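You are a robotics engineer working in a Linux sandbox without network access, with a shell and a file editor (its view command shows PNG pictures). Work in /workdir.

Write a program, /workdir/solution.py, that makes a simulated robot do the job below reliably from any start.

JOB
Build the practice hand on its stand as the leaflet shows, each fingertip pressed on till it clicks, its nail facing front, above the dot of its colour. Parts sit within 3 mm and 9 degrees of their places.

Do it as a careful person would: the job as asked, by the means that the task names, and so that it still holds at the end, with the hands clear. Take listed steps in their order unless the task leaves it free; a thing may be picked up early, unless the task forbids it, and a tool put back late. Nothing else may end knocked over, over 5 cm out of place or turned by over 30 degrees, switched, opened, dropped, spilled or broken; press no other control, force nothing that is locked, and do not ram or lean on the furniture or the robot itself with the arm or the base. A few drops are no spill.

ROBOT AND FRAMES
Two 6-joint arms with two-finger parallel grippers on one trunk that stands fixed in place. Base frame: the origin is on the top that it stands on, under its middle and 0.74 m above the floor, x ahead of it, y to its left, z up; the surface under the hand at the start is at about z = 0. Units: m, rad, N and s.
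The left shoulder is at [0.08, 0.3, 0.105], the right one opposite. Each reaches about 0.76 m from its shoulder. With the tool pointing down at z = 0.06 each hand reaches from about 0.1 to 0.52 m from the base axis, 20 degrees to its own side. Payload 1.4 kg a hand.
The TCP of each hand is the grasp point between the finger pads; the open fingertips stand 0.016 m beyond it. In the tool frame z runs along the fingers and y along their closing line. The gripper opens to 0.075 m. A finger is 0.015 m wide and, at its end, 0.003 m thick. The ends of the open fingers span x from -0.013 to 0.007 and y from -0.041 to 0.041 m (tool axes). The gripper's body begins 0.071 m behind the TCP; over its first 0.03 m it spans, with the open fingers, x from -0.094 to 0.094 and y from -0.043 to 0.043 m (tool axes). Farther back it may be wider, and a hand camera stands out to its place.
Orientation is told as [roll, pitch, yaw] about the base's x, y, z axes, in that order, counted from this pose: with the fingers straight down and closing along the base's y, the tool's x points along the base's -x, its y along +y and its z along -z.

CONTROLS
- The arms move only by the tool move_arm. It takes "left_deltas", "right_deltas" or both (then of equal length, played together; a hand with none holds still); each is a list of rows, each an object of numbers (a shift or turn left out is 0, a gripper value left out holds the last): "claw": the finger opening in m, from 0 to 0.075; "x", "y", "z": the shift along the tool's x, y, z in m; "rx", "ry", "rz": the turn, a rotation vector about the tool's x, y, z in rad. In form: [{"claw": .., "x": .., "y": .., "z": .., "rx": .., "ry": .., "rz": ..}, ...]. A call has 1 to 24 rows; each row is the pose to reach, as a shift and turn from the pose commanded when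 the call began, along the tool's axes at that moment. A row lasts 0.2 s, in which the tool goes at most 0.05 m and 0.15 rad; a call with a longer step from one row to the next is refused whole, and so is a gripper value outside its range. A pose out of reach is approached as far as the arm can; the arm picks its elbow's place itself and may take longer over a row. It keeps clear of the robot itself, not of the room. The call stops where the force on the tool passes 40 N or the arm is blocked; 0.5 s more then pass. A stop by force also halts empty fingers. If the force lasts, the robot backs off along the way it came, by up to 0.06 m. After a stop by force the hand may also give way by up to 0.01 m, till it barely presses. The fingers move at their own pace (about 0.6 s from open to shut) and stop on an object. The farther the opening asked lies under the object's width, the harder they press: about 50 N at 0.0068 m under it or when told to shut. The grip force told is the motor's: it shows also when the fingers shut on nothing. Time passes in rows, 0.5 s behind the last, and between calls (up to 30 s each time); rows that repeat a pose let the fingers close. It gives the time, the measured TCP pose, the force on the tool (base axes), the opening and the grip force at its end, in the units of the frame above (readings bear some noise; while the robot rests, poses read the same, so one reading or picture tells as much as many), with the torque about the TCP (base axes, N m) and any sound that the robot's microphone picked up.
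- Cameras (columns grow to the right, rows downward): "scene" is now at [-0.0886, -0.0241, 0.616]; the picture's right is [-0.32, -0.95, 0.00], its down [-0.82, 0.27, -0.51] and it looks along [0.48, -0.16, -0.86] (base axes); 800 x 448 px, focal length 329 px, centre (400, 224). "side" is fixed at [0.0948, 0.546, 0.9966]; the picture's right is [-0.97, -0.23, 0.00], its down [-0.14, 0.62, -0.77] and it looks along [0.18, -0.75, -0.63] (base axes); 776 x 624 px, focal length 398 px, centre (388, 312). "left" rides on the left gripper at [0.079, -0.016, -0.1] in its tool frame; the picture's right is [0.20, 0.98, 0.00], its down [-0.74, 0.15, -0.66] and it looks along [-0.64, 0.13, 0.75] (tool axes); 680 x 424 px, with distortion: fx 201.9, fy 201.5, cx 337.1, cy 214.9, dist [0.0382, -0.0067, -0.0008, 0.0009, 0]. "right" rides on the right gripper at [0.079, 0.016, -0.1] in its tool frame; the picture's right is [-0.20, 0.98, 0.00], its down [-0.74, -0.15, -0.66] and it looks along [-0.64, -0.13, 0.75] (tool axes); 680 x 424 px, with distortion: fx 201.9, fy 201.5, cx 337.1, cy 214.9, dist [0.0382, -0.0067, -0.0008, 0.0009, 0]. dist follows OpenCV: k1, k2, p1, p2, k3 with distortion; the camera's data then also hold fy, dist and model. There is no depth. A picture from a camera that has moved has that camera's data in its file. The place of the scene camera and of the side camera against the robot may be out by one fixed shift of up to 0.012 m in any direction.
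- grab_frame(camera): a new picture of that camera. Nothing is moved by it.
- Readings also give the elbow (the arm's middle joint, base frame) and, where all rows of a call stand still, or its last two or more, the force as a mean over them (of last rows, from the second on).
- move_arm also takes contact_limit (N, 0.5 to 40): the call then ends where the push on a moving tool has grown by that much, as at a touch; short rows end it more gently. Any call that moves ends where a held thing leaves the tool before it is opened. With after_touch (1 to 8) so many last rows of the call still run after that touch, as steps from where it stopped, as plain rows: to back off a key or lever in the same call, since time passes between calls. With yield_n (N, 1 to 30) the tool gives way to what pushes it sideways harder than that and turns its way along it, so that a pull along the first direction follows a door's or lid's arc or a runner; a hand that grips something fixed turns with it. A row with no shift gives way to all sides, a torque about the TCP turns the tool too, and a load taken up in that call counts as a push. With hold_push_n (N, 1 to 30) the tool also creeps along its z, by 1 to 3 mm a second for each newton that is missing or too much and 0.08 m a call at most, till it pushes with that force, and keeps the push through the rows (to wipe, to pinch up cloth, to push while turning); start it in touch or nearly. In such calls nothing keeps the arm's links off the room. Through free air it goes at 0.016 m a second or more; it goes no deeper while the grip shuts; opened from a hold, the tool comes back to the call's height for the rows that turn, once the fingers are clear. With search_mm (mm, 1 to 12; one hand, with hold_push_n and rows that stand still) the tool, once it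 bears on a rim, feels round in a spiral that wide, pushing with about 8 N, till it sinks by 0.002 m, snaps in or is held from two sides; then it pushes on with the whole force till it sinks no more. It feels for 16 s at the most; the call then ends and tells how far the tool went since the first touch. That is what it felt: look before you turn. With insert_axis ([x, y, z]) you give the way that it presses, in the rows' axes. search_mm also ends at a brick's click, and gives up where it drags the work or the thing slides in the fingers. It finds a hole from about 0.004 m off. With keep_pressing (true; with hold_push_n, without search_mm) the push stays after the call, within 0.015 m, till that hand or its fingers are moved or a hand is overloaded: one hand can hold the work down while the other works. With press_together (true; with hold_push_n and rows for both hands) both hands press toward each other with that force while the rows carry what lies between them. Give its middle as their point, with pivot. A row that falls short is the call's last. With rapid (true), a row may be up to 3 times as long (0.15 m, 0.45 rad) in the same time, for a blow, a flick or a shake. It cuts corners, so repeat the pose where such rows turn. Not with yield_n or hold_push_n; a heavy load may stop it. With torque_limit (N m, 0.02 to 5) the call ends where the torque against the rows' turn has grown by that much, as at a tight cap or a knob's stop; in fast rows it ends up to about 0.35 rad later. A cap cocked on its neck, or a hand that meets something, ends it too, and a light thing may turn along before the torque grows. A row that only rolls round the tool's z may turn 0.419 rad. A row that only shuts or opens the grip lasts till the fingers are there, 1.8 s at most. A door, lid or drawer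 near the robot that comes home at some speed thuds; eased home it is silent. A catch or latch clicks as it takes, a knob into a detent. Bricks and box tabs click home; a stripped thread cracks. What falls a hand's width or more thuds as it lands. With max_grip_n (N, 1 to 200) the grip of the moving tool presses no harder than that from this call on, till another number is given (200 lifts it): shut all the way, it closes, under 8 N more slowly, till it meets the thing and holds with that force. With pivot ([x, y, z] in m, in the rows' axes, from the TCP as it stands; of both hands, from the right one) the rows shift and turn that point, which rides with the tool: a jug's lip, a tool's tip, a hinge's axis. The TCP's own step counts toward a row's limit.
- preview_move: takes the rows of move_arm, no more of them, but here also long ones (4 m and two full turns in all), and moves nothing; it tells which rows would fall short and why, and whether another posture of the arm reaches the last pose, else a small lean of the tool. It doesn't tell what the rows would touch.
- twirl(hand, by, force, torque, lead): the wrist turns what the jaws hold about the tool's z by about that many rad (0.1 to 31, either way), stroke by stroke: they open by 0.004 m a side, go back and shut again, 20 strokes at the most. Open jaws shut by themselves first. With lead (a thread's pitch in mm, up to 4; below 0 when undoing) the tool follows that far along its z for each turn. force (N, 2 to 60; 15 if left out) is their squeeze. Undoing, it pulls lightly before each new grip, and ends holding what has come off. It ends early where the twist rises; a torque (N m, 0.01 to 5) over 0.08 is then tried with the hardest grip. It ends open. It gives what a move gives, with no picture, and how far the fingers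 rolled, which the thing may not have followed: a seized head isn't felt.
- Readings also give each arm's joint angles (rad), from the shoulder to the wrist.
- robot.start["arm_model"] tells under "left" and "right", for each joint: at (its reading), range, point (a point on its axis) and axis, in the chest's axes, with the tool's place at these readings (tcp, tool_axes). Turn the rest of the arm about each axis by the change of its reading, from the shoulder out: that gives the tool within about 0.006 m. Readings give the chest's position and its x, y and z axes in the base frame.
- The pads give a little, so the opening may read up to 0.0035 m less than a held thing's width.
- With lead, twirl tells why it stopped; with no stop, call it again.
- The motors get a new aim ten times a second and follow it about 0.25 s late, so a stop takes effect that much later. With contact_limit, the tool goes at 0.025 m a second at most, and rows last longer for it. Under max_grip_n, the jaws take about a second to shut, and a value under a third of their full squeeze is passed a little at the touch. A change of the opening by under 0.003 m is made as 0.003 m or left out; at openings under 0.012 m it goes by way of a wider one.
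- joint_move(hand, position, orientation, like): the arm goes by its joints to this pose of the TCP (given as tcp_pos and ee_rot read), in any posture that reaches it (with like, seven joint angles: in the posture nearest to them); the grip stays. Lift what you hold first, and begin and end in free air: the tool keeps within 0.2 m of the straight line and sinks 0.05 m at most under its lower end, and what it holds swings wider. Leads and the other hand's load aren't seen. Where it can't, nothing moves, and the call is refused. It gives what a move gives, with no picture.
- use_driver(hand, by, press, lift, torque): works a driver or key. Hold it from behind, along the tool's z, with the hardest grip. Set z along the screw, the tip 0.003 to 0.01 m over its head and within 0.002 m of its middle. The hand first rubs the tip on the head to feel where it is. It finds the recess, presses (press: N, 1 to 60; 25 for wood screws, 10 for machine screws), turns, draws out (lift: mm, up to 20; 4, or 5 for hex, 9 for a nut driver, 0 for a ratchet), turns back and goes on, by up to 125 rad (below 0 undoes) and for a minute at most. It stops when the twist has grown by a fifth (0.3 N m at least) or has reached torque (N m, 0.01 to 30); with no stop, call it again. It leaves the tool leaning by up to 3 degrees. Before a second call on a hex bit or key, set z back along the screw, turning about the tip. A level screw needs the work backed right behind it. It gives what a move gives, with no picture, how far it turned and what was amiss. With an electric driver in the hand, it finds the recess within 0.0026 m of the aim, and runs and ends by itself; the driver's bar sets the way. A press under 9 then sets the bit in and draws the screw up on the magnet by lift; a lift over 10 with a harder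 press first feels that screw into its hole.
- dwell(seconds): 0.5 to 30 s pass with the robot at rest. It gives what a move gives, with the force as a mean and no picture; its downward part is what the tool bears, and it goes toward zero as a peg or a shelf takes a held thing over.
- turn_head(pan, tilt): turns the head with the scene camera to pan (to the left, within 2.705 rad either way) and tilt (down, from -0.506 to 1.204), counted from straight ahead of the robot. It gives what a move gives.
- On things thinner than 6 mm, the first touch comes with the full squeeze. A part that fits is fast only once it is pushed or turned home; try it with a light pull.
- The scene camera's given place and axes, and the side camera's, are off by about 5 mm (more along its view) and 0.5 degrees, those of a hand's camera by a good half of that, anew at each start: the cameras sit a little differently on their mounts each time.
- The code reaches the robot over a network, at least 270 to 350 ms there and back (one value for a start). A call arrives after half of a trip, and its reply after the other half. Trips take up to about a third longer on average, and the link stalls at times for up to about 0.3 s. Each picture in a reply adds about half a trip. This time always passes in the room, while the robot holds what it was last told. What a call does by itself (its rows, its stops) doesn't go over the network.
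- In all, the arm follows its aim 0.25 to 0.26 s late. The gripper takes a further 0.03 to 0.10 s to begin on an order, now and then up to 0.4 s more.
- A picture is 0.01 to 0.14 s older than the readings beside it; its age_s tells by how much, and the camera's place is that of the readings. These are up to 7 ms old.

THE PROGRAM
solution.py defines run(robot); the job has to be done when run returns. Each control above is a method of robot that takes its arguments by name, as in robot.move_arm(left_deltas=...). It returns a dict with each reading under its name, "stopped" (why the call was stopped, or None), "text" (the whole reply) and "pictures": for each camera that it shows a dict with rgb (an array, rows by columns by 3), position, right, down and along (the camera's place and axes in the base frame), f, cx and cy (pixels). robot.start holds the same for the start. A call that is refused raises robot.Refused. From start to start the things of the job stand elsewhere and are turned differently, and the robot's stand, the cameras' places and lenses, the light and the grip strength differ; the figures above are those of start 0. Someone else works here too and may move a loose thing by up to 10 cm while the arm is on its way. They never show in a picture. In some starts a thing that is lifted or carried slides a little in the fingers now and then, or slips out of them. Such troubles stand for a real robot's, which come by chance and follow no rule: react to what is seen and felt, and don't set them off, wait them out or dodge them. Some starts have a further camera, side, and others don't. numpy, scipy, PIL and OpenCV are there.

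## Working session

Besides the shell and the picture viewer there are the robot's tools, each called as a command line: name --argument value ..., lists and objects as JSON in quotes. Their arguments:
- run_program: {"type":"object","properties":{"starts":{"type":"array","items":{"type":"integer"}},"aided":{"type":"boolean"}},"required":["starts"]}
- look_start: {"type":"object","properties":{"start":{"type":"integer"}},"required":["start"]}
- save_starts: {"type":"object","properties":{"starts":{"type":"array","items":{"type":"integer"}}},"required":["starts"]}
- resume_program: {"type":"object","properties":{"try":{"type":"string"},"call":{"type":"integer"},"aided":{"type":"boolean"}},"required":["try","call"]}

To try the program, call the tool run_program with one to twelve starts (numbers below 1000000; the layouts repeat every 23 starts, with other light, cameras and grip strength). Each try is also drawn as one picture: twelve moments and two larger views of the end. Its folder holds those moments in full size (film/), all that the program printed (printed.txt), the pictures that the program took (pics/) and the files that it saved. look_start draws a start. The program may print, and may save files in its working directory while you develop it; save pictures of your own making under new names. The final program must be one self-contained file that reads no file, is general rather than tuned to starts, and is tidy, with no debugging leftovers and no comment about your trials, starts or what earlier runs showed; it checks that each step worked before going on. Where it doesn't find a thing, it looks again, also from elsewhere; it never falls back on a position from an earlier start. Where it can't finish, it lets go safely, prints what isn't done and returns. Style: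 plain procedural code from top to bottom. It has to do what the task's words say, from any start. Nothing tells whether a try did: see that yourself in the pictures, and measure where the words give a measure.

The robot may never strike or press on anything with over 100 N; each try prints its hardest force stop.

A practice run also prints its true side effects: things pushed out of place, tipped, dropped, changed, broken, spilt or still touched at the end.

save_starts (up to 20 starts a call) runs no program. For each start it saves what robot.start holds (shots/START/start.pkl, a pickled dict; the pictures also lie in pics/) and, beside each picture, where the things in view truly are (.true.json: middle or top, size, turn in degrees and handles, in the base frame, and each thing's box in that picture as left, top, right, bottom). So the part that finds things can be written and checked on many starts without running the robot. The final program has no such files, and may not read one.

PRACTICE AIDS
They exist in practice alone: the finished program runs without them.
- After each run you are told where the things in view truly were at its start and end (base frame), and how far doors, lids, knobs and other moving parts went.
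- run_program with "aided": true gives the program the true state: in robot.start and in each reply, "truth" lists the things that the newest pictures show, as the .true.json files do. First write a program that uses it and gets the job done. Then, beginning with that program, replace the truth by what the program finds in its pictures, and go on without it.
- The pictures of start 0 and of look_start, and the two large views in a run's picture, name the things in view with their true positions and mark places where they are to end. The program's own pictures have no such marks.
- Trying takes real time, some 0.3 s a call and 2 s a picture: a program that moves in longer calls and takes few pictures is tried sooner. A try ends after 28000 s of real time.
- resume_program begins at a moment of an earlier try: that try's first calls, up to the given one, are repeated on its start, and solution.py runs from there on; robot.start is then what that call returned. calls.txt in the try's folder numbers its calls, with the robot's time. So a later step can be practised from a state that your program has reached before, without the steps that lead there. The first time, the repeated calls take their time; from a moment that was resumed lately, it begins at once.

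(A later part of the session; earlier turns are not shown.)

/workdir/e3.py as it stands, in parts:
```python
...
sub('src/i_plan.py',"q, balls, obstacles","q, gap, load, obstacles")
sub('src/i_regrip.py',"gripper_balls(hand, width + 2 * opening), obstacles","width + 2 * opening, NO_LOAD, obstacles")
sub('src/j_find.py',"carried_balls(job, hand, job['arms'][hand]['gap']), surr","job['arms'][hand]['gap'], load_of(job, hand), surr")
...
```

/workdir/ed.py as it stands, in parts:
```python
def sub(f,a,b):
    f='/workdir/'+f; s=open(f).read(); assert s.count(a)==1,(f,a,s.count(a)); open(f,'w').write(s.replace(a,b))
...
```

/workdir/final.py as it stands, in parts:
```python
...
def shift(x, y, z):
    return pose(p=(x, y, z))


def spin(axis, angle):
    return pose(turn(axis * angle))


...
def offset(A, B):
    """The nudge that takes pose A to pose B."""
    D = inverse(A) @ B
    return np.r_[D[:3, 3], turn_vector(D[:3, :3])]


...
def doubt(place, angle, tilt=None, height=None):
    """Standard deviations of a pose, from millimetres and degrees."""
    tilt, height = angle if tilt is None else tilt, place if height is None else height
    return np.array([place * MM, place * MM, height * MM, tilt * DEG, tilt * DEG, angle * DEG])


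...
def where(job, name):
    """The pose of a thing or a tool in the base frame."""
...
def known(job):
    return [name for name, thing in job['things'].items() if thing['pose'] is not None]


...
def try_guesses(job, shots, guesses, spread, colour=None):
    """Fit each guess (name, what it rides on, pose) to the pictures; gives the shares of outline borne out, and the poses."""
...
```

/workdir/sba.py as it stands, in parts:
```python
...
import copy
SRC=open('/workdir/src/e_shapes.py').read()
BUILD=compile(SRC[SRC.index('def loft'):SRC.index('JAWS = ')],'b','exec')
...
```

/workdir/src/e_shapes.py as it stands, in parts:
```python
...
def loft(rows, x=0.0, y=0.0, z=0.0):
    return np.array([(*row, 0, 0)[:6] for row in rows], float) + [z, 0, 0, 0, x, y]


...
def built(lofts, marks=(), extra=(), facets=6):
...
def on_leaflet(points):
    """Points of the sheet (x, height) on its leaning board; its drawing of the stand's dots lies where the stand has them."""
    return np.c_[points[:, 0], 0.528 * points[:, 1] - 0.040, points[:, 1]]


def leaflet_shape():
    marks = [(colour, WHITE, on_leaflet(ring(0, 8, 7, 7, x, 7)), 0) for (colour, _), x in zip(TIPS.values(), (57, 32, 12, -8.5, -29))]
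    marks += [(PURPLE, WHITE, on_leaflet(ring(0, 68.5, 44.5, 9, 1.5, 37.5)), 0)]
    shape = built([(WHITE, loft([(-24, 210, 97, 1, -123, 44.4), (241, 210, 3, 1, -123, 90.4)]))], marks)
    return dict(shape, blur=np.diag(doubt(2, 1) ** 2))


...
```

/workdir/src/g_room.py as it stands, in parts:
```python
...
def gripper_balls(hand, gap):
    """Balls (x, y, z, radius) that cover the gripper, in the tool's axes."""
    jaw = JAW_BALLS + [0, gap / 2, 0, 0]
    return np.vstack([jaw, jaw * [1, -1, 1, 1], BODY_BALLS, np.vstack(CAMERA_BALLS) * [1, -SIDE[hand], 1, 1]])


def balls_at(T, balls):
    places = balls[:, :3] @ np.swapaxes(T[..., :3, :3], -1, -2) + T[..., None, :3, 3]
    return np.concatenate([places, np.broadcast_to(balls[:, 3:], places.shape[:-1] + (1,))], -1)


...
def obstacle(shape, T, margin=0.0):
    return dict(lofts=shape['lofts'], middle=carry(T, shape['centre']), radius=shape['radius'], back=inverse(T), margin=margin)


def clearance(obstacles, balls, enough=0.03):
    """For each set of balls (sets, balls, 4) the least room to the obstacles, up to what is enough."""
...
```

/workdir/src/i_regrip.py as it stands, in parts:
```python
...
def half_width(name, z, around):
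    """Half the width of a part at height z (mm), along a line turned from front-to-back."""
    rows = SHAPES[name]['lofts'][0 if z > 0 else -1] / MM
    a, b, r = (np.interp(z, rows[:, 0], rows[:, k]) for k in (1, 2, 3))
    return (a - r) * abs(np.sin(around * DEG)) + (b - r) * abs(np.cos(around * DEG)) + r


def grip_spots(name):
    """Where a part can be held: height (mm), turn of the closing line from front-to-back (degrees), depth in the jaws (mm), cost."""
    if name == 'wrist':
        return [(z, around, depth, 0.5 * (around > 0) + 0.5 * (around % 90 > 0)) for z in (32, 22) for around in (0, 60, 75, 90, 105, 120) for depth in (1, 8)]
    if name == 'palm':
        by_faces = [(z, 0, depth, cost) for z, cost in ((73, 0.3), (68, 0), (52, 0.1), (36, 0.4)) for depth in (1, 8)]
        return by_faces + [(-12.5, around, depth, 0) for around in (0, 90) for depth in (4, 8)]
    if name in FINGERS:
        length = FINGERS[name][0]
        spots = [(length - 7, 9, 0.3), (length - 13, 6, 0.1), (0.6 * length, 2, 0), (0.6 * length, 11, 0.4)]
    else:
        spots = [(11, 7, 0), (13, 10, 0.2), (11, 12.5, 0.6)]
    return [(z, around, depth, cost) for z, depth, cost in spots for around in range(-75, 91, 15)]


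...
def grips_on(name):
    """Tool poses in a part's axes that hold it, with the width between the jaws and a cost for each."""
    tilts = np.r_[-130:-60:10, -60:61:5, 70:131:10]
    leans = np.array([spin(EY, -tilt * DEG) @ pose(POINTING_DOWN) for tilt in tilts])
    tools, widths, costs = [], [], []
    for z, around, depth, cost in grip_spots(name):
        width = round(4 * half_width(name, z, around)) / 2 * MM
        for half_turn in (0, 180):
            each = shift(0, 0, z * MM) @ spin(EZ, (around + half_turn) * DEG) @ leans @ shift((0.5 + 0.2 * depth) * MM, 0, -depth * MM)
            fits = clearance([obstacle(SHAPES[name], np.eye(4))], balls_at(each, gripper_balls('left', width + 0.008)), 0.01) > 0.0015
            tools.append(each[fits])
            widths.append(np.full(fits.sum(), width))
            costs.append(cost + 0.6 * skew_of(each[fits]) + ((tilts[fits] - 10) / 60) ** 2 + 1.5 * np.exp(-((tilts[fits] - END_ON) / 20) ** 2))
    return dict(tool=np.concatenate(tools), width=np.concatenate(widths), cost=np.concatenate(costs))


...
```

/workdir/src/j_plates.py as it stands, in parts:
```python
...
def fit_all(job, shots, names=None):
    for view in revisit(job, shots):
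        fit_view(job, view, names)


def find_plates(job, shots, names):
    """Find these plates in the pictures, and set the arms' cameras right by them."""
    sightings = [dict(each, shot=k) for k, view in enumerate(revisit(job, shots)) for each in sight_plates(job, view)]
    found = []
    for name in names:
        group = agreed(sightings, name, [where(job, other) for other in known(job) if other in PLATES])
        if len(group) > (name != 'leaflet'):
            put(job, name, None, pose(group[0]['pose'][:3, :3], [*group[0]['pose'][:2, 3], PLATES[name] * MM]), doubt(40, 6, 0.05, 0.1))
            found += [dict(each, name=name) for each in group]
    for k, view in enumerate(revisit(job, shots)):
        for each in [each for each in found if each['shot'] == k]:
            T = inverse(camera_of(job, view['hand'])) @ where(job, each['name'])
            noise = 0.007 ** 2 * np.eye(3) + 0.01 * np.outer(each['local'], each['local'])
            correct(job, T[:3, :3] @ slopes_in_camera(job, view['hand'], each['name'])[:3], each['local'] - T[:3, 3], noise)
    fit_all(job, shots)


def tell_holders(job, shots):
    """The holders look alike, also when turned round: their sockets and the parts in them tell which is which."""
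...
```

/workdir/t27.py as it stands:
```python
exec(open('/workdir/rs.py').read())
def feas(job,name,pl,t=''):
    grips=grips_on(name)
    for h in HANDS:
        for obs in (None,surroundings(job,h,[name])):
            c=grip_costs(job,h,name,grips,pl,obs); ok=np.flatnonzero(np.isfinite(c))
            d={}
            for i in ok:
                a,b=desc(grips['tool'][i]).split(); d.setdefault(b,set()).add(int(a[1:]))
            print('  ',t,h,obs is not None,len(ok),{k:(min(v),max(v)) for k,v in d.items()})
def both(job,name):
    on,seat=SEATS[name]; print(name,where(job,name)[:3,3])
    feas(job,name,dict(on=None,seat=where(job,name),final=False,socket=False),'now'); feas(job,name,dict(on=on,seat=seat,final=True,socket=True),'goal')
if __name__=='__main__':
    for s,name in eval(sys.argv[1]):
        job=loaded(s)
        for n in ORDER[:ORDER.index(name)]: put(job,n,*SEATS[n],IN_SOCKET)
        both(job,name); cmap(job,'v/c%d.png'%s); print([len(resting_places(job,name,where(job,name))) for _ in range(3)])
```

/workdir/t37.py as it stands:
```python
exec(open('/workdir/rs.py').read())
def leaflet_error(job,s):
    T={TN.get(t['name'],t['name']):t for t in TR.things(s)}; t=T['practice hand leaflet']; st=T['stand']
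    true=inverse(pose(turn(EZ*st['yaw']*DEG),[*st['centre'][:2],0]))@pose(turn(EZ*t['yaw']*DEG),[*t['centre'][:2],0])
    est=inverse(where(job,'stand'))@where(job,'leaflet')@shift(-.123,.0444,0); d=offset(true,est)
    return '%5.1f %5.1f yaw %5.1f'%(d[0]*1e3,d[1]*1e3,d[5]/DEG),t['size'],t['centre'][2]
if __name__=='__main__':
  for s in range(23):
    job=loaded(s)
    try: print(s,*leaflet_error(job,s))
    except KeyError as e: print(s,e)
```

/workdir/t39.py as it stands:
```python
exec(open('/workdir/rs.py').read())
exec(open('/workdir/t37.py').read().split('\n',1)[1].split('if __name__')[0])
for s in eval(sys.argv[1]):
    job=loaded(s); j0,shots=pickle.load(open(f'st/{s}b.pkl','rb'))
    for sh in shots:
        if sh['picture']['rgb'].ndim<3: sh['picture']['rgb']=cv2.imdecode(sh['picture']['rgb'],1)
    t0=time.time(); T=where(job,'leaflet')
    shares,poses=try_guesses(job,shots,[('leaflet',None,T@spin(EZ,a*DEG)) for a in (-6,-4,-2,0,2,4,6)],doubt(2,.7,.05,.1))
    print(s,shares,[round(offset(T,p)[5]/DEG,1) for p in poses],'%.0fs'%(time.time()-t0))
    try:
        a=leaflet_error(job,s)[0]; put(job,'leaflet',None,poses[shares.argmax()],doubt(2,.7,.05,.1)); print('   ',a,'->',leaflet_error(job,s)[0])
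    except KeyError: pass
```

View /workdir/v/a.png

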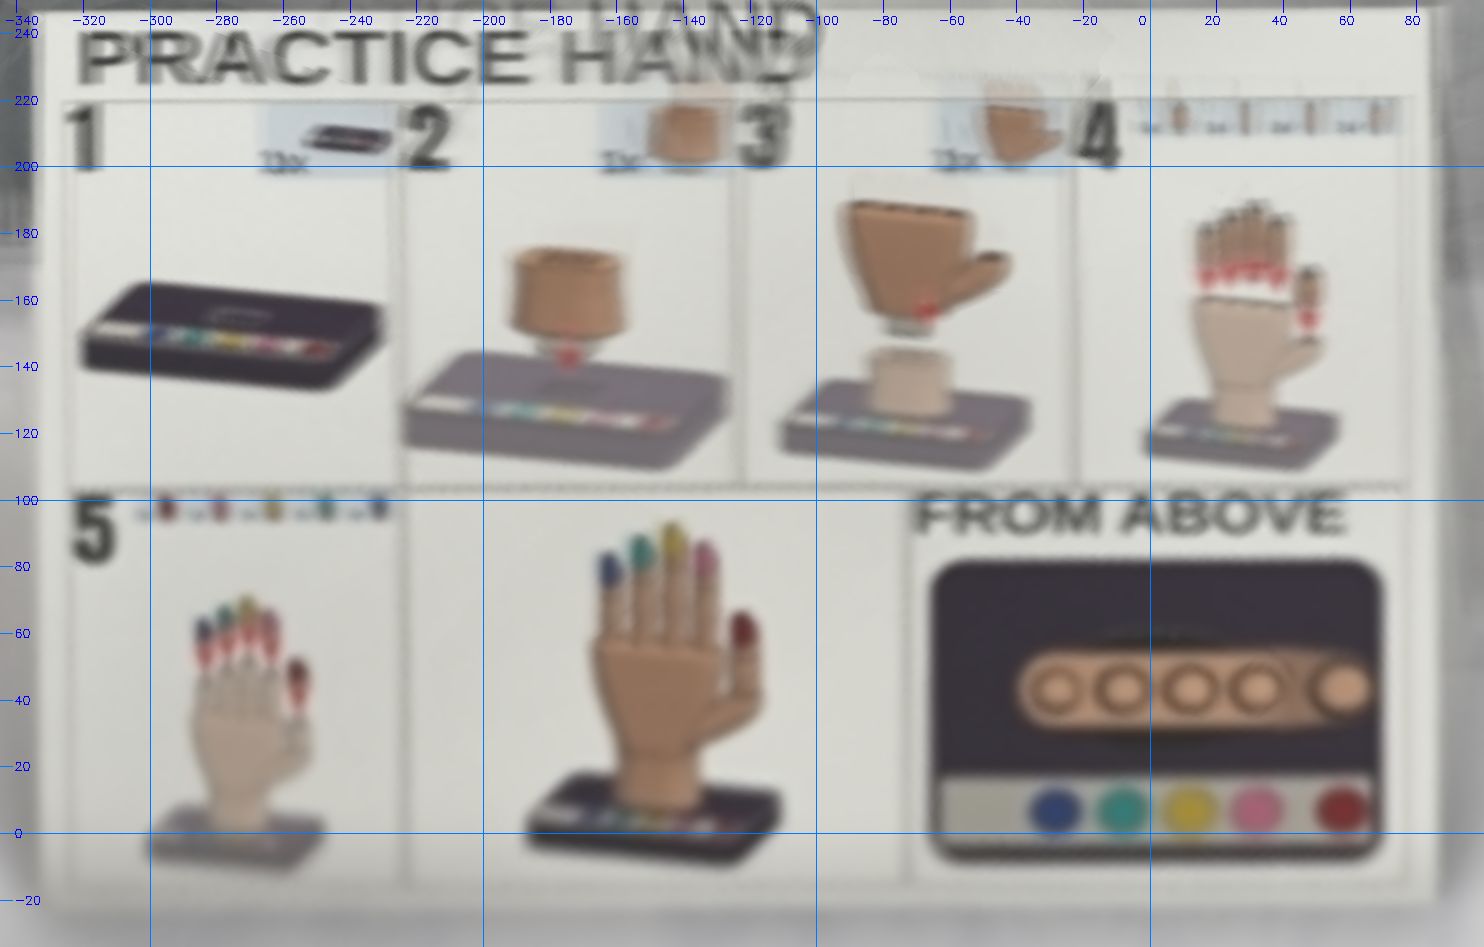

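```bash
cd /workdir && export OMP_NUM_THREADS=1 OPENBLAS_NUM_THREADS=1 && cat ed.py && python3 - <<'E'
from ed import *
sub('src/e_shapes.py',"""    shape = built([(WHITE, loft([(-24, 210""","""    drawn_stand = np.array([(-45, -9), (29, -16), (45, 2), (45, 9), (-27, 16), (-45, 0)])
    marks += [(PURPLE, WHITE, on_leaflet((size * drawn_stand + at) * MM), 0)
              for size, *at in ((1, -275, 149), (1.08, -175.5, 126.5), (0.84, -73.5, 122), (0.85, -149, 4), (0.6, -274.5, -1.5))]
    shape = built([(WHITE, loft([(-24, 210""")
E
sed -i 's/doubt(2,.7,.05,.1))$/doubt(3,1.5,.05,.1))/; s/for a in (-6,-4,-2,0,2,4,6)/for a in (-6,-3,0,3,6)/' t39.py
(python3 t39.py '[20,17,22,2,7,14,16]' > o1 &  python3 t39.py '[0,3,4,5,6,10,21,13]' > o2; wait); sed 's/np.float64//g' o1 o2; ls t1?.py t2?.py | xargs grep -l "b.pkl','wb'"
```

```text
def sub(f,a,b):
    f='/workdir/'+f; s=open(f).read(); assert s.count(a)==1,(f,a,s.count(a)); open(f,'w').write(s.replace(a,b))
def cut(f,a,b,new):
    f='/workdir/'+f; s=open(f).read(); i=s.index(a); j=s.index(b,i+1) if b else len(s); open(f,'w').write(s[:i]+new+s[j:])
20 [0.09  0.141 0.181 0.358 0.257] [(-5.7), (-2.0), (-0.4), (2.8), (4.3)] 1s
      6.4   9.8 yaw  -4.2 ->   2.8   2.7 yaw  -1.3
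17 [0.096 0.143 0.235 0.321 0.234] [(-6.1), (-2.0), (0.7), (2.7), (4.4)] 1s
      5.5   8.1 yaw  -3.3 ->   2.8   1.8 yaw  -0.6
22 [0.124 0.15  0.29  0.269 0.195] [(-5.7), (-1.5), (0.8), (2.3), (4.0)] 1s
      1.4   3.9 yaw  -1.8 ->   1.1   2.5 yaw  -1.0
2 [0.151 0.23  0.339 0.235 0.154] [(-5.5), (-2.1), (0.0), (1.8), (5.6)] 1s
     -0.4   3.6 yaw   0.5 ->   0.1   1.8 yaw   0.5
7 [0.141 0.158 0.256 0.27  0.166] [(-5.9), (-2.7), (0.5), (1.3), (4.9)] 1s
     -1.8   4.1 yaw  -0.8 ->  -2.4  -0.8 yaw   0.5
14 [0.141 0.2   0.311 0.215 0.139] [(-5.3), (-2.8), (-0.5), (1.9), (5.5)] 1s
     -1.2   4.5 yaw   0.4 ->  -0.2   2.2 yaw  -0.1
16 [0.145 0.282 0.316 0.22  0.189] [(-5.0), (-2.2), (-0.2), (1.5), (4.3)] 1s
     -4.8   1.2 yaw   0.8 ->  -3.4   0.5 yaw   0.7
0 [0.163 0.339 0.501 0.371 0.18 ] [(-5.0), (-1.3), (0.0), (1.1), (4.5)] 1s
3 [0.171 0.317 0.527 0.378 0.242] [(-5.1), (-1.4), (0.0), (1.1), (2.9)] 1s
4 [0.187 0.378 0.488 0.361 0.244] [(-4.4), (-1.1), (-0.0), (0.6), (2.3)] 1s
5 [0.185 0.336 0.454 0.348 0.222] [(-4.4), (-1.3), (0.3), (1.0), (2.6)] 2s
6 [0.097 0.098 0.113 0.219 0.154] [(-6.0), (-2.5), (0.2), (2.5), (5.6)] 2s
10 [0.098 0.103 0.269 0.143 0.119] [(-6.3), (-2.8), (-0.9), (2.2), (5.2)] 2s
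21 [0.176 0.31  0.356 0.26  0.173] [(-4.8), (-1.4), (0.3), (2.3), (5.4)] 1s
13 [0.101 0.131 0.216 0.472 0.442] [(-5.8), (-2.2), (0.9), (3.9), (4.2)] 2s
t12.py
t18.py
```

```bash
cd /workdir && cat t18.py; echo ------; cat t12.py; echo -----; cat src/j_spots.py
```

```text
exec(open('/workdir/t16.py').read().split("if __name__")[0])
ims=[]
for s in eval(sys.argv[1]):
    job,shots=pickle.load(open(f'st/{s}b.pkl','rb')); map_clutter(job,shots); pickle.dump((job,shots),open(f'st/{s}b.pkl','wb'))
    im=cv2.resize(cv2.applyColorMap((job['clutter']/.18*255).astype(np.uint8),cv2.COLORMAP_BONE),None,fx=3,fy=3,interpolation=cv2.INTER_NEAREST)
    P=lambda p:((p[...,:2]/CELL+50.5)*3).astype(np.int32)
    for n in known(job): cv2.polylines(im,[cv2.convexHull(P(carry(where(job,n),SHAPES[n]['hull'])))],True,(0,200,0),1)
    for f in (np.eye(4),*FOOT.values()): cv2.circle(im,tuple(P(f[:3,3]).tolist()),5,(0,0,255),-1)
    im=np.ascontiguousarray(im[::-1,90:]); cv2.putText(im,str(s),(3,15),0,.5,(0,255,255),1); ims.append(im)
tile(ims,8,'v/t.jpg')
------
exec(open('/workdir/rp.py').read())
def closeups(s):
    out={}
    for f in sorted(glob.glob(RUN[s]+'/views/*.pkl')):
        r=pickle.load(open(f,'rb'))
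        if r['tag']!='survey': out.setdefault(r['tag'],[]).append(dict(hand=r['hand'],picture=r['pic'],stance={k:r['state']['arms'][r['hand']][k] for k in('read','sag','way','gap')}))
    return out
def crop(job,v,name,size=240):
    T=inverse(v['camera'])@where(job,name); p=carry(T,SHAPES[name]['centre']); uv=pixels(v,p); r=1.3*SHAPES[name]['radius']/p[2]*v['f'][0]
    z=size/(2*r); M=np.array([[z,0,size/2-.5-z*uv[0]],[0,z,size/2-.5-z*uv[1]]])
    im=cv2.warpAffine((np.clip(v['rgb'][:,:,::-1]*.85,0,1)**.8*255).astype(np.uint8),M,(size,size),flags=cv2.INTER_CUBIC)
    if name in v['lines']:
        l=v['lines'][name]
        for q,w in zip(l['uv']@M[:,:2].T+M[:,2],l['weight']): cv2.circle(im,(int(q[0]*16),int(q[1]*16)),14,(0,220,0) if w>.2 else (0,0,255),-1,cv2.LINE_AA,4)
    return im
if __name__=='__main__':
  for s in eval(sys.argv[1]):
    job,shots=pickle.load(open(f'st/{s}.pkl','rb')); C=closeups(s)
    miss=[n for n in STORES if job['things'][n]['pose'] is None]
    tr={TN[t['name']]:t for t in TR.things(s) if TN.get(t['name']) in miss}
    sp=find_spots(job,shots); print(s,'spots',len(sp))
    for spot in sp:
        d,m=min((norm((spot['middle']-t['centre'])[:2]),m) for m,t in tr.items())
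        if d>.05: print('   other',spot['middle'],'%.3f %.2f'%(spot['radius'],spot['share'])); continue
        if m not in C or m not in miss: print('   no closeups',m,m in miss); continue
        t0=time.time(); planes=[]
        for v in revisit(job,C[m]):
            fit_view(job,v,tries=3); planes.append(tangent_planes(v,unexplained(job,v),spot))
        planes=np.vstack(planes); t1=time.time()
        G=sorted((g for n in miss for g in guesses_for(job,n,planes,ground_at(job,spot['middle']))),key=lambda g:g[0]); t2=time.time()
        G=[g for g in G if g[0]<G[0][0]*1.5+.1][:24]
        res=try_guesses(job,C[m],G); o=np.argsort([-r[0] for r in res]); b=res[o[0]]
        c=carry(b[2],SHAPES[b[1]]['centre'])
        dif=lambda T:min(norm(offset(A,T)[3:]) for A in alike(b[1],b[2]))/DEG
        print('  ',m,'->',b[1],'r%.0f'%(spot['radius']*1e3),len(planes),'mis %.2f'%G[o[0]][0],'rank',o[0],'/',len(G),' '.join('%.0f@%.0f'%(res[k][0]*100,dif(res[k][2])) for k in o[:6]),'| dc',((c-tr[m]['centre'])*1e3).round(),'tilt %.0f/%d'%(np.arccos(b[2][2,2])/DEG,tr[m]['tilt']),'yaw %.0f/%.0f'%(np.arctan2(b[2][1,0],b[2][0,0])/DEG,tr[m]['yaw']),'%.0f+%.0f+%.0fs'%(t1-t0,t2-t1,time.time()-t2),flush=True)
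        put(job,b[1],None,b[2],doubt(2,3)); miss.remove(b[1]); ims=[]
        for v in revisit(job,C[m]): fit_view(job,v); ims.append(crop(job,v,b[1]))
        while len(ims)<4: ims.append(ims[0]*0)
        cv2.putText(ims[0],'%d %s'%(s,b[1]),(3,15),0,.5,(0,0,255),1); cv2.imwrite(f'v/loose_{s:02d}_{m[:4]}.png',np.hstack(ims[:4]))
    pickle.dump((job,shots),open(f'st/{s}b.pkl','wb'))
-----


# ---------------------------------------------------------------- finding parts that lie about

def unexplained(job, view):
    """How much each pixel looks like a part that is not known yet; nan where a known thing could look the same."""
    add_known(job, view)
    nails = np.max([view['like'][colour] for colour, _ in TIPS.values()], 0) * ~grown(view['colour'] == PURPLE, 3)
    masked = grown(np.isin(view['colour'], (WHITE, *HUES)), 3) | (view['free'] == 0)
    return np.where(masked, np.float32('nan'), np.maximum(view['like'][SKIN], nails))


def find_spots(job, shots):
    """Lumps within reach at which the pictures agree on a part's colours, the surest first."""
    grid = np.array([level_grid((0.3, 0), 0.9, 0.005, z)[:, 90:280] for z in (0.012, 0.028, 0.045, 0.065, 0.085)])
    votes = np.zeros((2,) + grid.shape[:-1], np.float32)
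    for view in revisit(job, shots):
        image = unexplained(job, view)
        seen = seen_at(view, grid, np.where(np.isnan(image), image, cv2.dilate(np.nan_to_num(image), np.ones((3, 3), np.uint8))))
        weight = ramp(norm(grid - view['camera'][:3, 3]), 0.9, 0.5) * ~np.isnan(seen)
        votes += [weight * np.nan_to_num(seen), weight]
    reached = np.min([norm(grid - FOOT[hand][:3, 3]) for hand in HANDS], 0) < 0.72
    share, spots = reached * votes[0] / (votes[1] + 1), []
    while share.max() > 0.45:
        at = np.unravel_index(share.argmax(), share.shape)
        labels = ndimage.label(share > 0.8 * share[at], np.ones((3, 3, 3)))[0]
        lump = grid[labels == labels[at]]
        middle = lump.mean(0)
        spots.append(dict(middle=middle, radius=np.clip(norm(lump - middle).max(), 0.02, 0.08), share=share[at]))
        share[norm((grid - middle)[..., :2]) < spots[-1]['radius'] + 0.02] = 0
    return spots


def tangent_planes(view, image, spot):
    """Planes through the camera (outward normal, offset, weight) that touch the blob which a view shows at a spot."""
    local = carry(inverse(view['camera']), spot['middle'])
    uv, reach = pixels(view, local), spot['radius'] / max(local[2], 0.05) * view['f'][0]
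    labels, count = ndimage.label(grown(np.nan_to_num(image) > 0.4, 1))
    v, u = np.nonzero(np.nan_to_num(image) > 0.4)
    votes = np.bincount(labels[v, u], norm(np.c_[u, v] - uv) < 0.8 * reach, count + 1)
    blob = np.c_[u, v][votes[labels[v, u]] > max(0.2 * votes.max(), 6)]
    if not len(blob):
        return np.zeros((0, 5))
    angles = np.arange(0, 360, 22.5) * DEG
    ways = np.c_[np.cos(angles), np.sin(angles)]
    touch = blob[(blob @ ways.T).argmax(0)]
    rays = rays_at(view, touch + 0.5 * ways)
    normals = unit(np.c_[ways, -(ways * rays[:, :2]).sum(1)]) @ view['camera'][:3, :3].T
    free = ~grown(np.isnan(image), 2)[touch[:, 1], touch[:, 0]]
    return np.c_[normals, normals @ view['camera'][:3, 3], np.full(len(ways), 1 / (0.0008 + 0.005 * norm(local)))][free]


def touching_poses(name, planes, ground, turns):
    """For each turn of a part, the place at which it best touches the planes and the ground, and the misfit."""
    coloured, whole = (SHAPES[name][key].astype(np.float32) for key in ('coloured', 'hull'))
    normals, weights = np.vstack([planes[:, :3], -EZ]), np.r_[planes[:, 4], 1 / 0.001]
    reach = [(normal @ turns).astype(np.float32) @ points.T for normal, points in zip(normals, [coloured] * len(planes) + [whole])]
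    left, weight = np.r_[planes[:, 3], -ground] - np.array([each.max(1) for each in reach]).T, np.ones((len(turns), 1))
    for _ in range(3):
        weighted = (weight * weights ** 2)[..., None] * normals
        places = np.linalg.solve(weighted.transpose(0, 2, 1) @ normals + np.eye(3), weighted.transpose(0, 2, 1) @ left[..., None])[..., 0]
        errors = (left - places @ normals.T) * weights
        weight = 1 / (1 + errors ** 2 / 4)
    return places, np.log1p(errors ** 2 / 4).mean(1)


def guesses_for(job, name, planes, ground):
    """The different poses in which a part fits best between the planes, as (misfit, name, pose)."""
    random = job['random']
    turns = Rotation.from_quat(random.normal(size=(5000, 4))).as_matrix()
    for spread in (0.12, 0.04):
        best = turns[touching_poses(name, planes, ground, turns)[1].argsort()[:300]]
        turns = np.vstack([best, np.repeat(best, 9, 0) @ Rotation.from_rotvec(random.normal(0, spread, (2700, 3))).as_matrix()])
    places, misfits = touching_poses(name, planes, ground, turns)
    guesses = []
    while len(guesses) < 12 and np.isfinite(misfits.min()):
        k = misfits.argmin()
        guesses.append((misfits[k], name, pose(turns[k], places[k])))
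        for T in alike(name, guesses[-1][2]):
            misfits[np.einsum('nij,ij->n', turns, T[:3, :3]) > 1 + 2 * np.cos(28 * DEG)] = np.inf
    return guesses


def close_shots(job, target, sides, least=0.12):
    """Pictures of a target from these sides, by the hand that gets nearest."""
    def nearest(hand, side):
        tried = ((distance, viewpoint(job, hand, target, distance, side)) for distance in least + np.array([0, 0.03, 0.06, 0.1, 0.15, 0.21, 0.28]))
        return next((each for each in tried if each[1] is not None), (1, None))

    ways = {hand: [nearest(hand, side) for side in sides(unit((FOOT[hand][:3, 3] - target) * [1, 1, 0]))] for hand in HANDS}
    hand, shots = min(HANDS, key=lambda hand: sum(distance for distance, _ in ways[hand])), []
    for _, q in ways[hand]:
        if q is not None and attempt(travel, job, hand, q):
            shots.append(take_shot(job, hand))
    return shots


def settle(job, name):
    """A loose part rests on the ground, and is plumb if it stands."""
    rows = slice(2, 5 if is_upright(name, where(job, name)) else 3)
    loosen(job, name, doubt(0, 0, tilt=6) * (rows.stop == 5))
    for _ in range(2):
        T = where(job, name)
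        error = np.r_[0, 0, -height_of(job, name, T), np.cross(T[:3, 2], EZ)]
        correct(job, slopes_of(job, name, shift(*T[:3, 3]))[rows], error[rows], np.diag(doubt(0.5, 0.6)[rows] ** 2))


def identify(job, spot, shots):
    """Find out which of the missing parts lies at a spot, and how."""
    planes = [np.zeros((0, 5))]
    for view in revisit(job, shots):
        fit_view(job, view, tries=3)
        planes.append(tangent_planes(view, unexplained(job, view), spot))
    planes = np.vstack(planes)
    if len(planes) < 20:
        return None
    guesses = [each for name in missing(job) for each in guesses_for(job, name, planes, ground_at(job, spot['middle']))]
    guesses.sort(key=lambda each: each[0])
    guesses = [(name, None, T) for misfit, name, T in guesses[:24] if misfit < 1.5 * guesses[0][0] + 0.1]
    shares, poses = try_guesses(job, shots, guesses, doubt(2.5, 9))
    if shares.max() < 0.42:
        return None
    name = guesses[shares.argmax()][0]
    put(job, name, None, poses[shares.argmax()], doubt(2, 3))
    if is_upright(name, where(job, name)):
        settle(job, name)
    return name


def missing(job):
    return [name for name in SEATS if name not in known(job)]


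def find_loose(job, shots):
    """Have a close look at each lump of the parts' colours, till no part is missing."""
    seen, guard = [], [post(*where(job, 'stand')[:2, 3], 0, 0.25, 0.07)] * bool(job['tried'])
    while missing(job) and len(seen) < 10:
        spots = find_spots(job, shots)
        job['room'] = guard + [post(*spot['middle'][:2], 0, 0.04 + spot['radius'], spot['radius']) for spot in spots if spot['share'] > 0.6]
        fresh = [spot for spot in spots if all(norm(spot['middle'] - place) > 0.015 for place in seen)]
        if not fresh:
            break
        seen.append(fresh[0]['middle'])
        close = close_shots(job, seen[-1], lambda home: [EZ] + [unit(EZ + turn(EZ * angle) @ home) for angle in (1.2, 0, -1.2)])
        name = identify(job, fresh[0], close)
        if name in FINGERS:
            T = where(job, name)
            ends = [unit(end * T[:3, 2] + 0.45 * EZ) for end in (1, -1) if end * T[2, 2] > -0.5]
            find_roll(job, close + close_shots(job, T[:3, 3], lambda _: ends), name)
    job['room'] = job['room'][len(guard):] * bool(missing(job))


def map_clutter(job, shots):
    """Map how high the dark and the strongly coloured things reach that are no part of the job."""
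    levels = np.array([0.025, 0.05, 0.08, 0.11, 0.14, 0.18])
    grid = np.array([level_grid((0, 0), 50 * CELL, CELL, z) for z in levels])
    votes = np.zeros((2,) + grid.shape[:-1])
    for view in revisit(job, shots):
        add_known(job, view)
        foreign = ((view['like'][WHITE] < -4.5) | (view['depth'] > 0.4)) & (view['like'][SKIN] < 0.2)
        seen = seen_at(view, grid, (foreign & (view['colour'] < 0)).astype(np.float32))
        votes += [seen > 0.5, seen <= 0.5]
    robot = [norm((grid - foot[:3, 3])[..., :2]) for foot in (np.eye(4), *FOOT.values())]
    filled = np.cumprod((votes[0] > 1) & (votes[1] < 0.3 * votes[0]) & (np.min(robot, 0) > 0.13), 0)
    job['clutter'] = (filled * levels[:, None, None]).max(0).astype(np.float32)
    for drop in (0.01, 0.04, 0.08):
        job['clutter'] = np.maximum(job['clutter'], cv2.dilate(job['clutter'], np.ones((3, 3), np.uint8)) - drop)
```

```bash
cd /workdir && export OMP_NUM_THREADS=1 OPENBLAS_NUM_THREADS=1 && python3 - <<'E'
from ed import *
sub('src/j_plates.py',"""each['local'] - T[:3, 3], noise)
    fit_all(job, shots)
""","""each['local'] - T[:3, 3], noise)
    fit_all(job, shots)
    if 'leaflet' in names and 'leaflet' in known(job):
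        square_leaflet(job, shots)
""")
sub('src/j_plates.py',"""def find_plates(job, shots, names):""",'''def square_leaflet(job, shots):
    """The leaflet is found by a drawing in one corner, which leaves its turn in doubt: try it turned both ways."""
    for step in np.array([4, 2]) * DEG:
        guesses = [('leaflet', None, where(job, 'leaflet') @ spin(EZ, k * step)) for k in range(-2, 3)]
        shares, poses = try_guesses(job, shots, guesses, doubt(6, 2, 0.05, 0.1))
        put(job, 'leaflet', None, poses[shares.argmax()], doubt(3, 1, 0.05, 0.1))


def find_plates(job, shots, names):''')
sub('src/i_regrip.py',"lofts'][0 if z > 0 else -1]","lofts'][0 if z >= 0 else -1]")
sub('src/i_regrip.py',"""        return by_faces + [(-12.5, around, depth, 0) for around in (0, 90) for depth in (4, 8)]""",
"""        by_tenon = [(-12.5, around, depth, 0) for around in (0, 90) for depth in (4, 8)]
        return by_faces + by_tenon + [(0, 90, depth, 6) for depth in (4, 8)]""")
sub('src/i_regrip.py',"""            each = shift(0, 0, z * MM) @ spin(EZ, (around + half_turn) * DEG) @ leans @ shift((0.5 + 0.2 * depth) * MM, 0, -depth * MM)
            fits = clearance([obstacle(SHAPES[name], np.eye(4))], balls_at(each, gripper_balls('left', width + 0.008)), 0.01) > 0.0015
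""","""            each = shift(0, 0, z * MM) @ spin(EZ, (around + half_turn) * DEG) @ leans @ shift(ahead * MM, 0, -depth * MM)
            opened, shut = (clearance(part, balls_at(each, gripper_balls('left', width + more)), 0.01) for more in (0.008, -0.004))
            fits = (opened > 0.0015) & (shut < 0)
""")
sub('src/i_regrip.py',"""    tools, widths, costs = [], [], []
    for z, around, depth, cost in grip_spots(name):
        width = round(4 * half_width(name, z, around)) / 2 * MM
""","""    tools, widths, costs, part = [], [], [], [obstacle(SHAPES[name], np.eye(4))]
    for z, around, depth, cost in grip_spots(name):
        width = round(4 * half_width(name, z, around)) / 2 * MM
        ahead = 0.5 + 0.2 * depth if z else -5.5  # the palm widens above its heel, which only the jaws' front edges can take
""")
E
cat > t41.py <<'E'
exec(open('/workdir/rs.py').read())
exec(open('/workdir/t37.py').read().split('\n',1)[1].split('if __name__')[0])
for s in eval(sys.argv[1]):
    job,shots=pickle.load(open(f'st/{s}b.pkl','rb'))
    t0=time.time(); T=where(job,'leaflet'); square_leaflet(job,shots); pickle.dump((job,shots),open(f'st/{s}b.pkl','wb'))
    sh,_=try_guesses(job,shots,[('leaflet',None,where(job,'leaflet'))],doubt(1,.3,.05,.1))
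    try: e=leaflet_error(job,s)[0]
    except KeyError: e=''
    print(s,sh,(offset(T,where(job,'leaflet'))*[1e3,1e3,0,0,0,57]).round(1)[[0,1,5]],e,'%.0fs'%(time.time()-t0))
E
(python3 t41.py 'range(0,23,2)' > o1 &  python3 t41.py 'range(1,23,2)' > o2; wait); cat o1 o2; python3 t27.py '[(20,"palm")]'; python3 t16.py '[20]'
```

```text
0 [0.501] [ 0.2  0.7 -0. ]  4s
2 [0.377] [ 0.3 -3.3 -0.3]   0.2   1.0 yaw   0.1 3s
4 [0.495] [-0.3  0.6 -0. ]  4s
6 [0.437] [ -0.5 -13.9   0.6]  4s
8 [0.402] [ 0.7 -0.1 -0.2]   0.8   2.2 yaw  -0.4 4s
10 [0.427] [ -3.6 -11.1  -2.1]  4s
12 [0.364] [ 0.1 -0.1  0.6]   1.2   0.4 yaw   0.1 3s
14 [0.353] [ 0.5 -5.9 -0.9]   0.1   0.7 yaw  -0.5 4s
16 [0.336] [ 2.7 -3.1 -0.8]  -1.4  -0.1 yaw   0.0 4s
18 [0.359] [-0.3  0.1 -0.2]   2.2   1.7 yaw  -0.4 3s
20 [0.361] [-1.5 -1.2  3. ]   2.1   2.4 yaw  -1.1 3s
22 [0.336] [-0.6  0.5  1.6]  -0.5   1.0 yaw  -0.2 4s
1 [0.422] [-0.   0.8  0.2]   4.1   1.1 yaw  -0.7 4s
3 [0.527] [-0.2  0.   0.1]  4s
5 [0.466] [-0.3  0.   0.2]  4s
7 [0.283] [ 1.1 -2.6  0.4]  -1.0   0.7 yaw  -0.4 3s
9 [0.426] [ 1.   0.2 -0.2]   3.0   2.2 yaw  -0.7 4s
11 [0.439] [0.3 0.5 0.2]  -0.3   0.2 yaw  -0.0 4s
13 [0.469] [ 2.  -0.6  3.8]  4s
15 [0.351] [ 0.2  0.1 -0.2]   3.7   2.0 yaw  -0.5 4s
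17 [0.363] [-0.6 -0.7  2.2]   2.9   2.7 yaw  -1.1 3s
19 [0.42] [ 0.1  0.1 -0.1]   1.0  -0.3 yaw  -0.3 4s
21 [0.377] [ 0.1 -0.4  0. ]  3s
palm [ 0.483 -0.564  0.018]
   now left False 0 {}
   now left True 0 {}
   now right False 83 {'p-0': (15, 70)}
   now right True 0 {}
   goal left False 34 {'p180': (55, 100)}
   goal left True 32 {'p180': (55, 100)}
   goal right False 142 {'p-0': (-60, 15), 'p180': (-10, 55)}
   goal right True 142 {'p-0': (-60, 15), 'p180': (-10, 55)}
[80, 104, 92]
20 18s
   palm (loose 49): NONE 3s
   red tip: R t40 p-90 SEAT 3.3 1s
```

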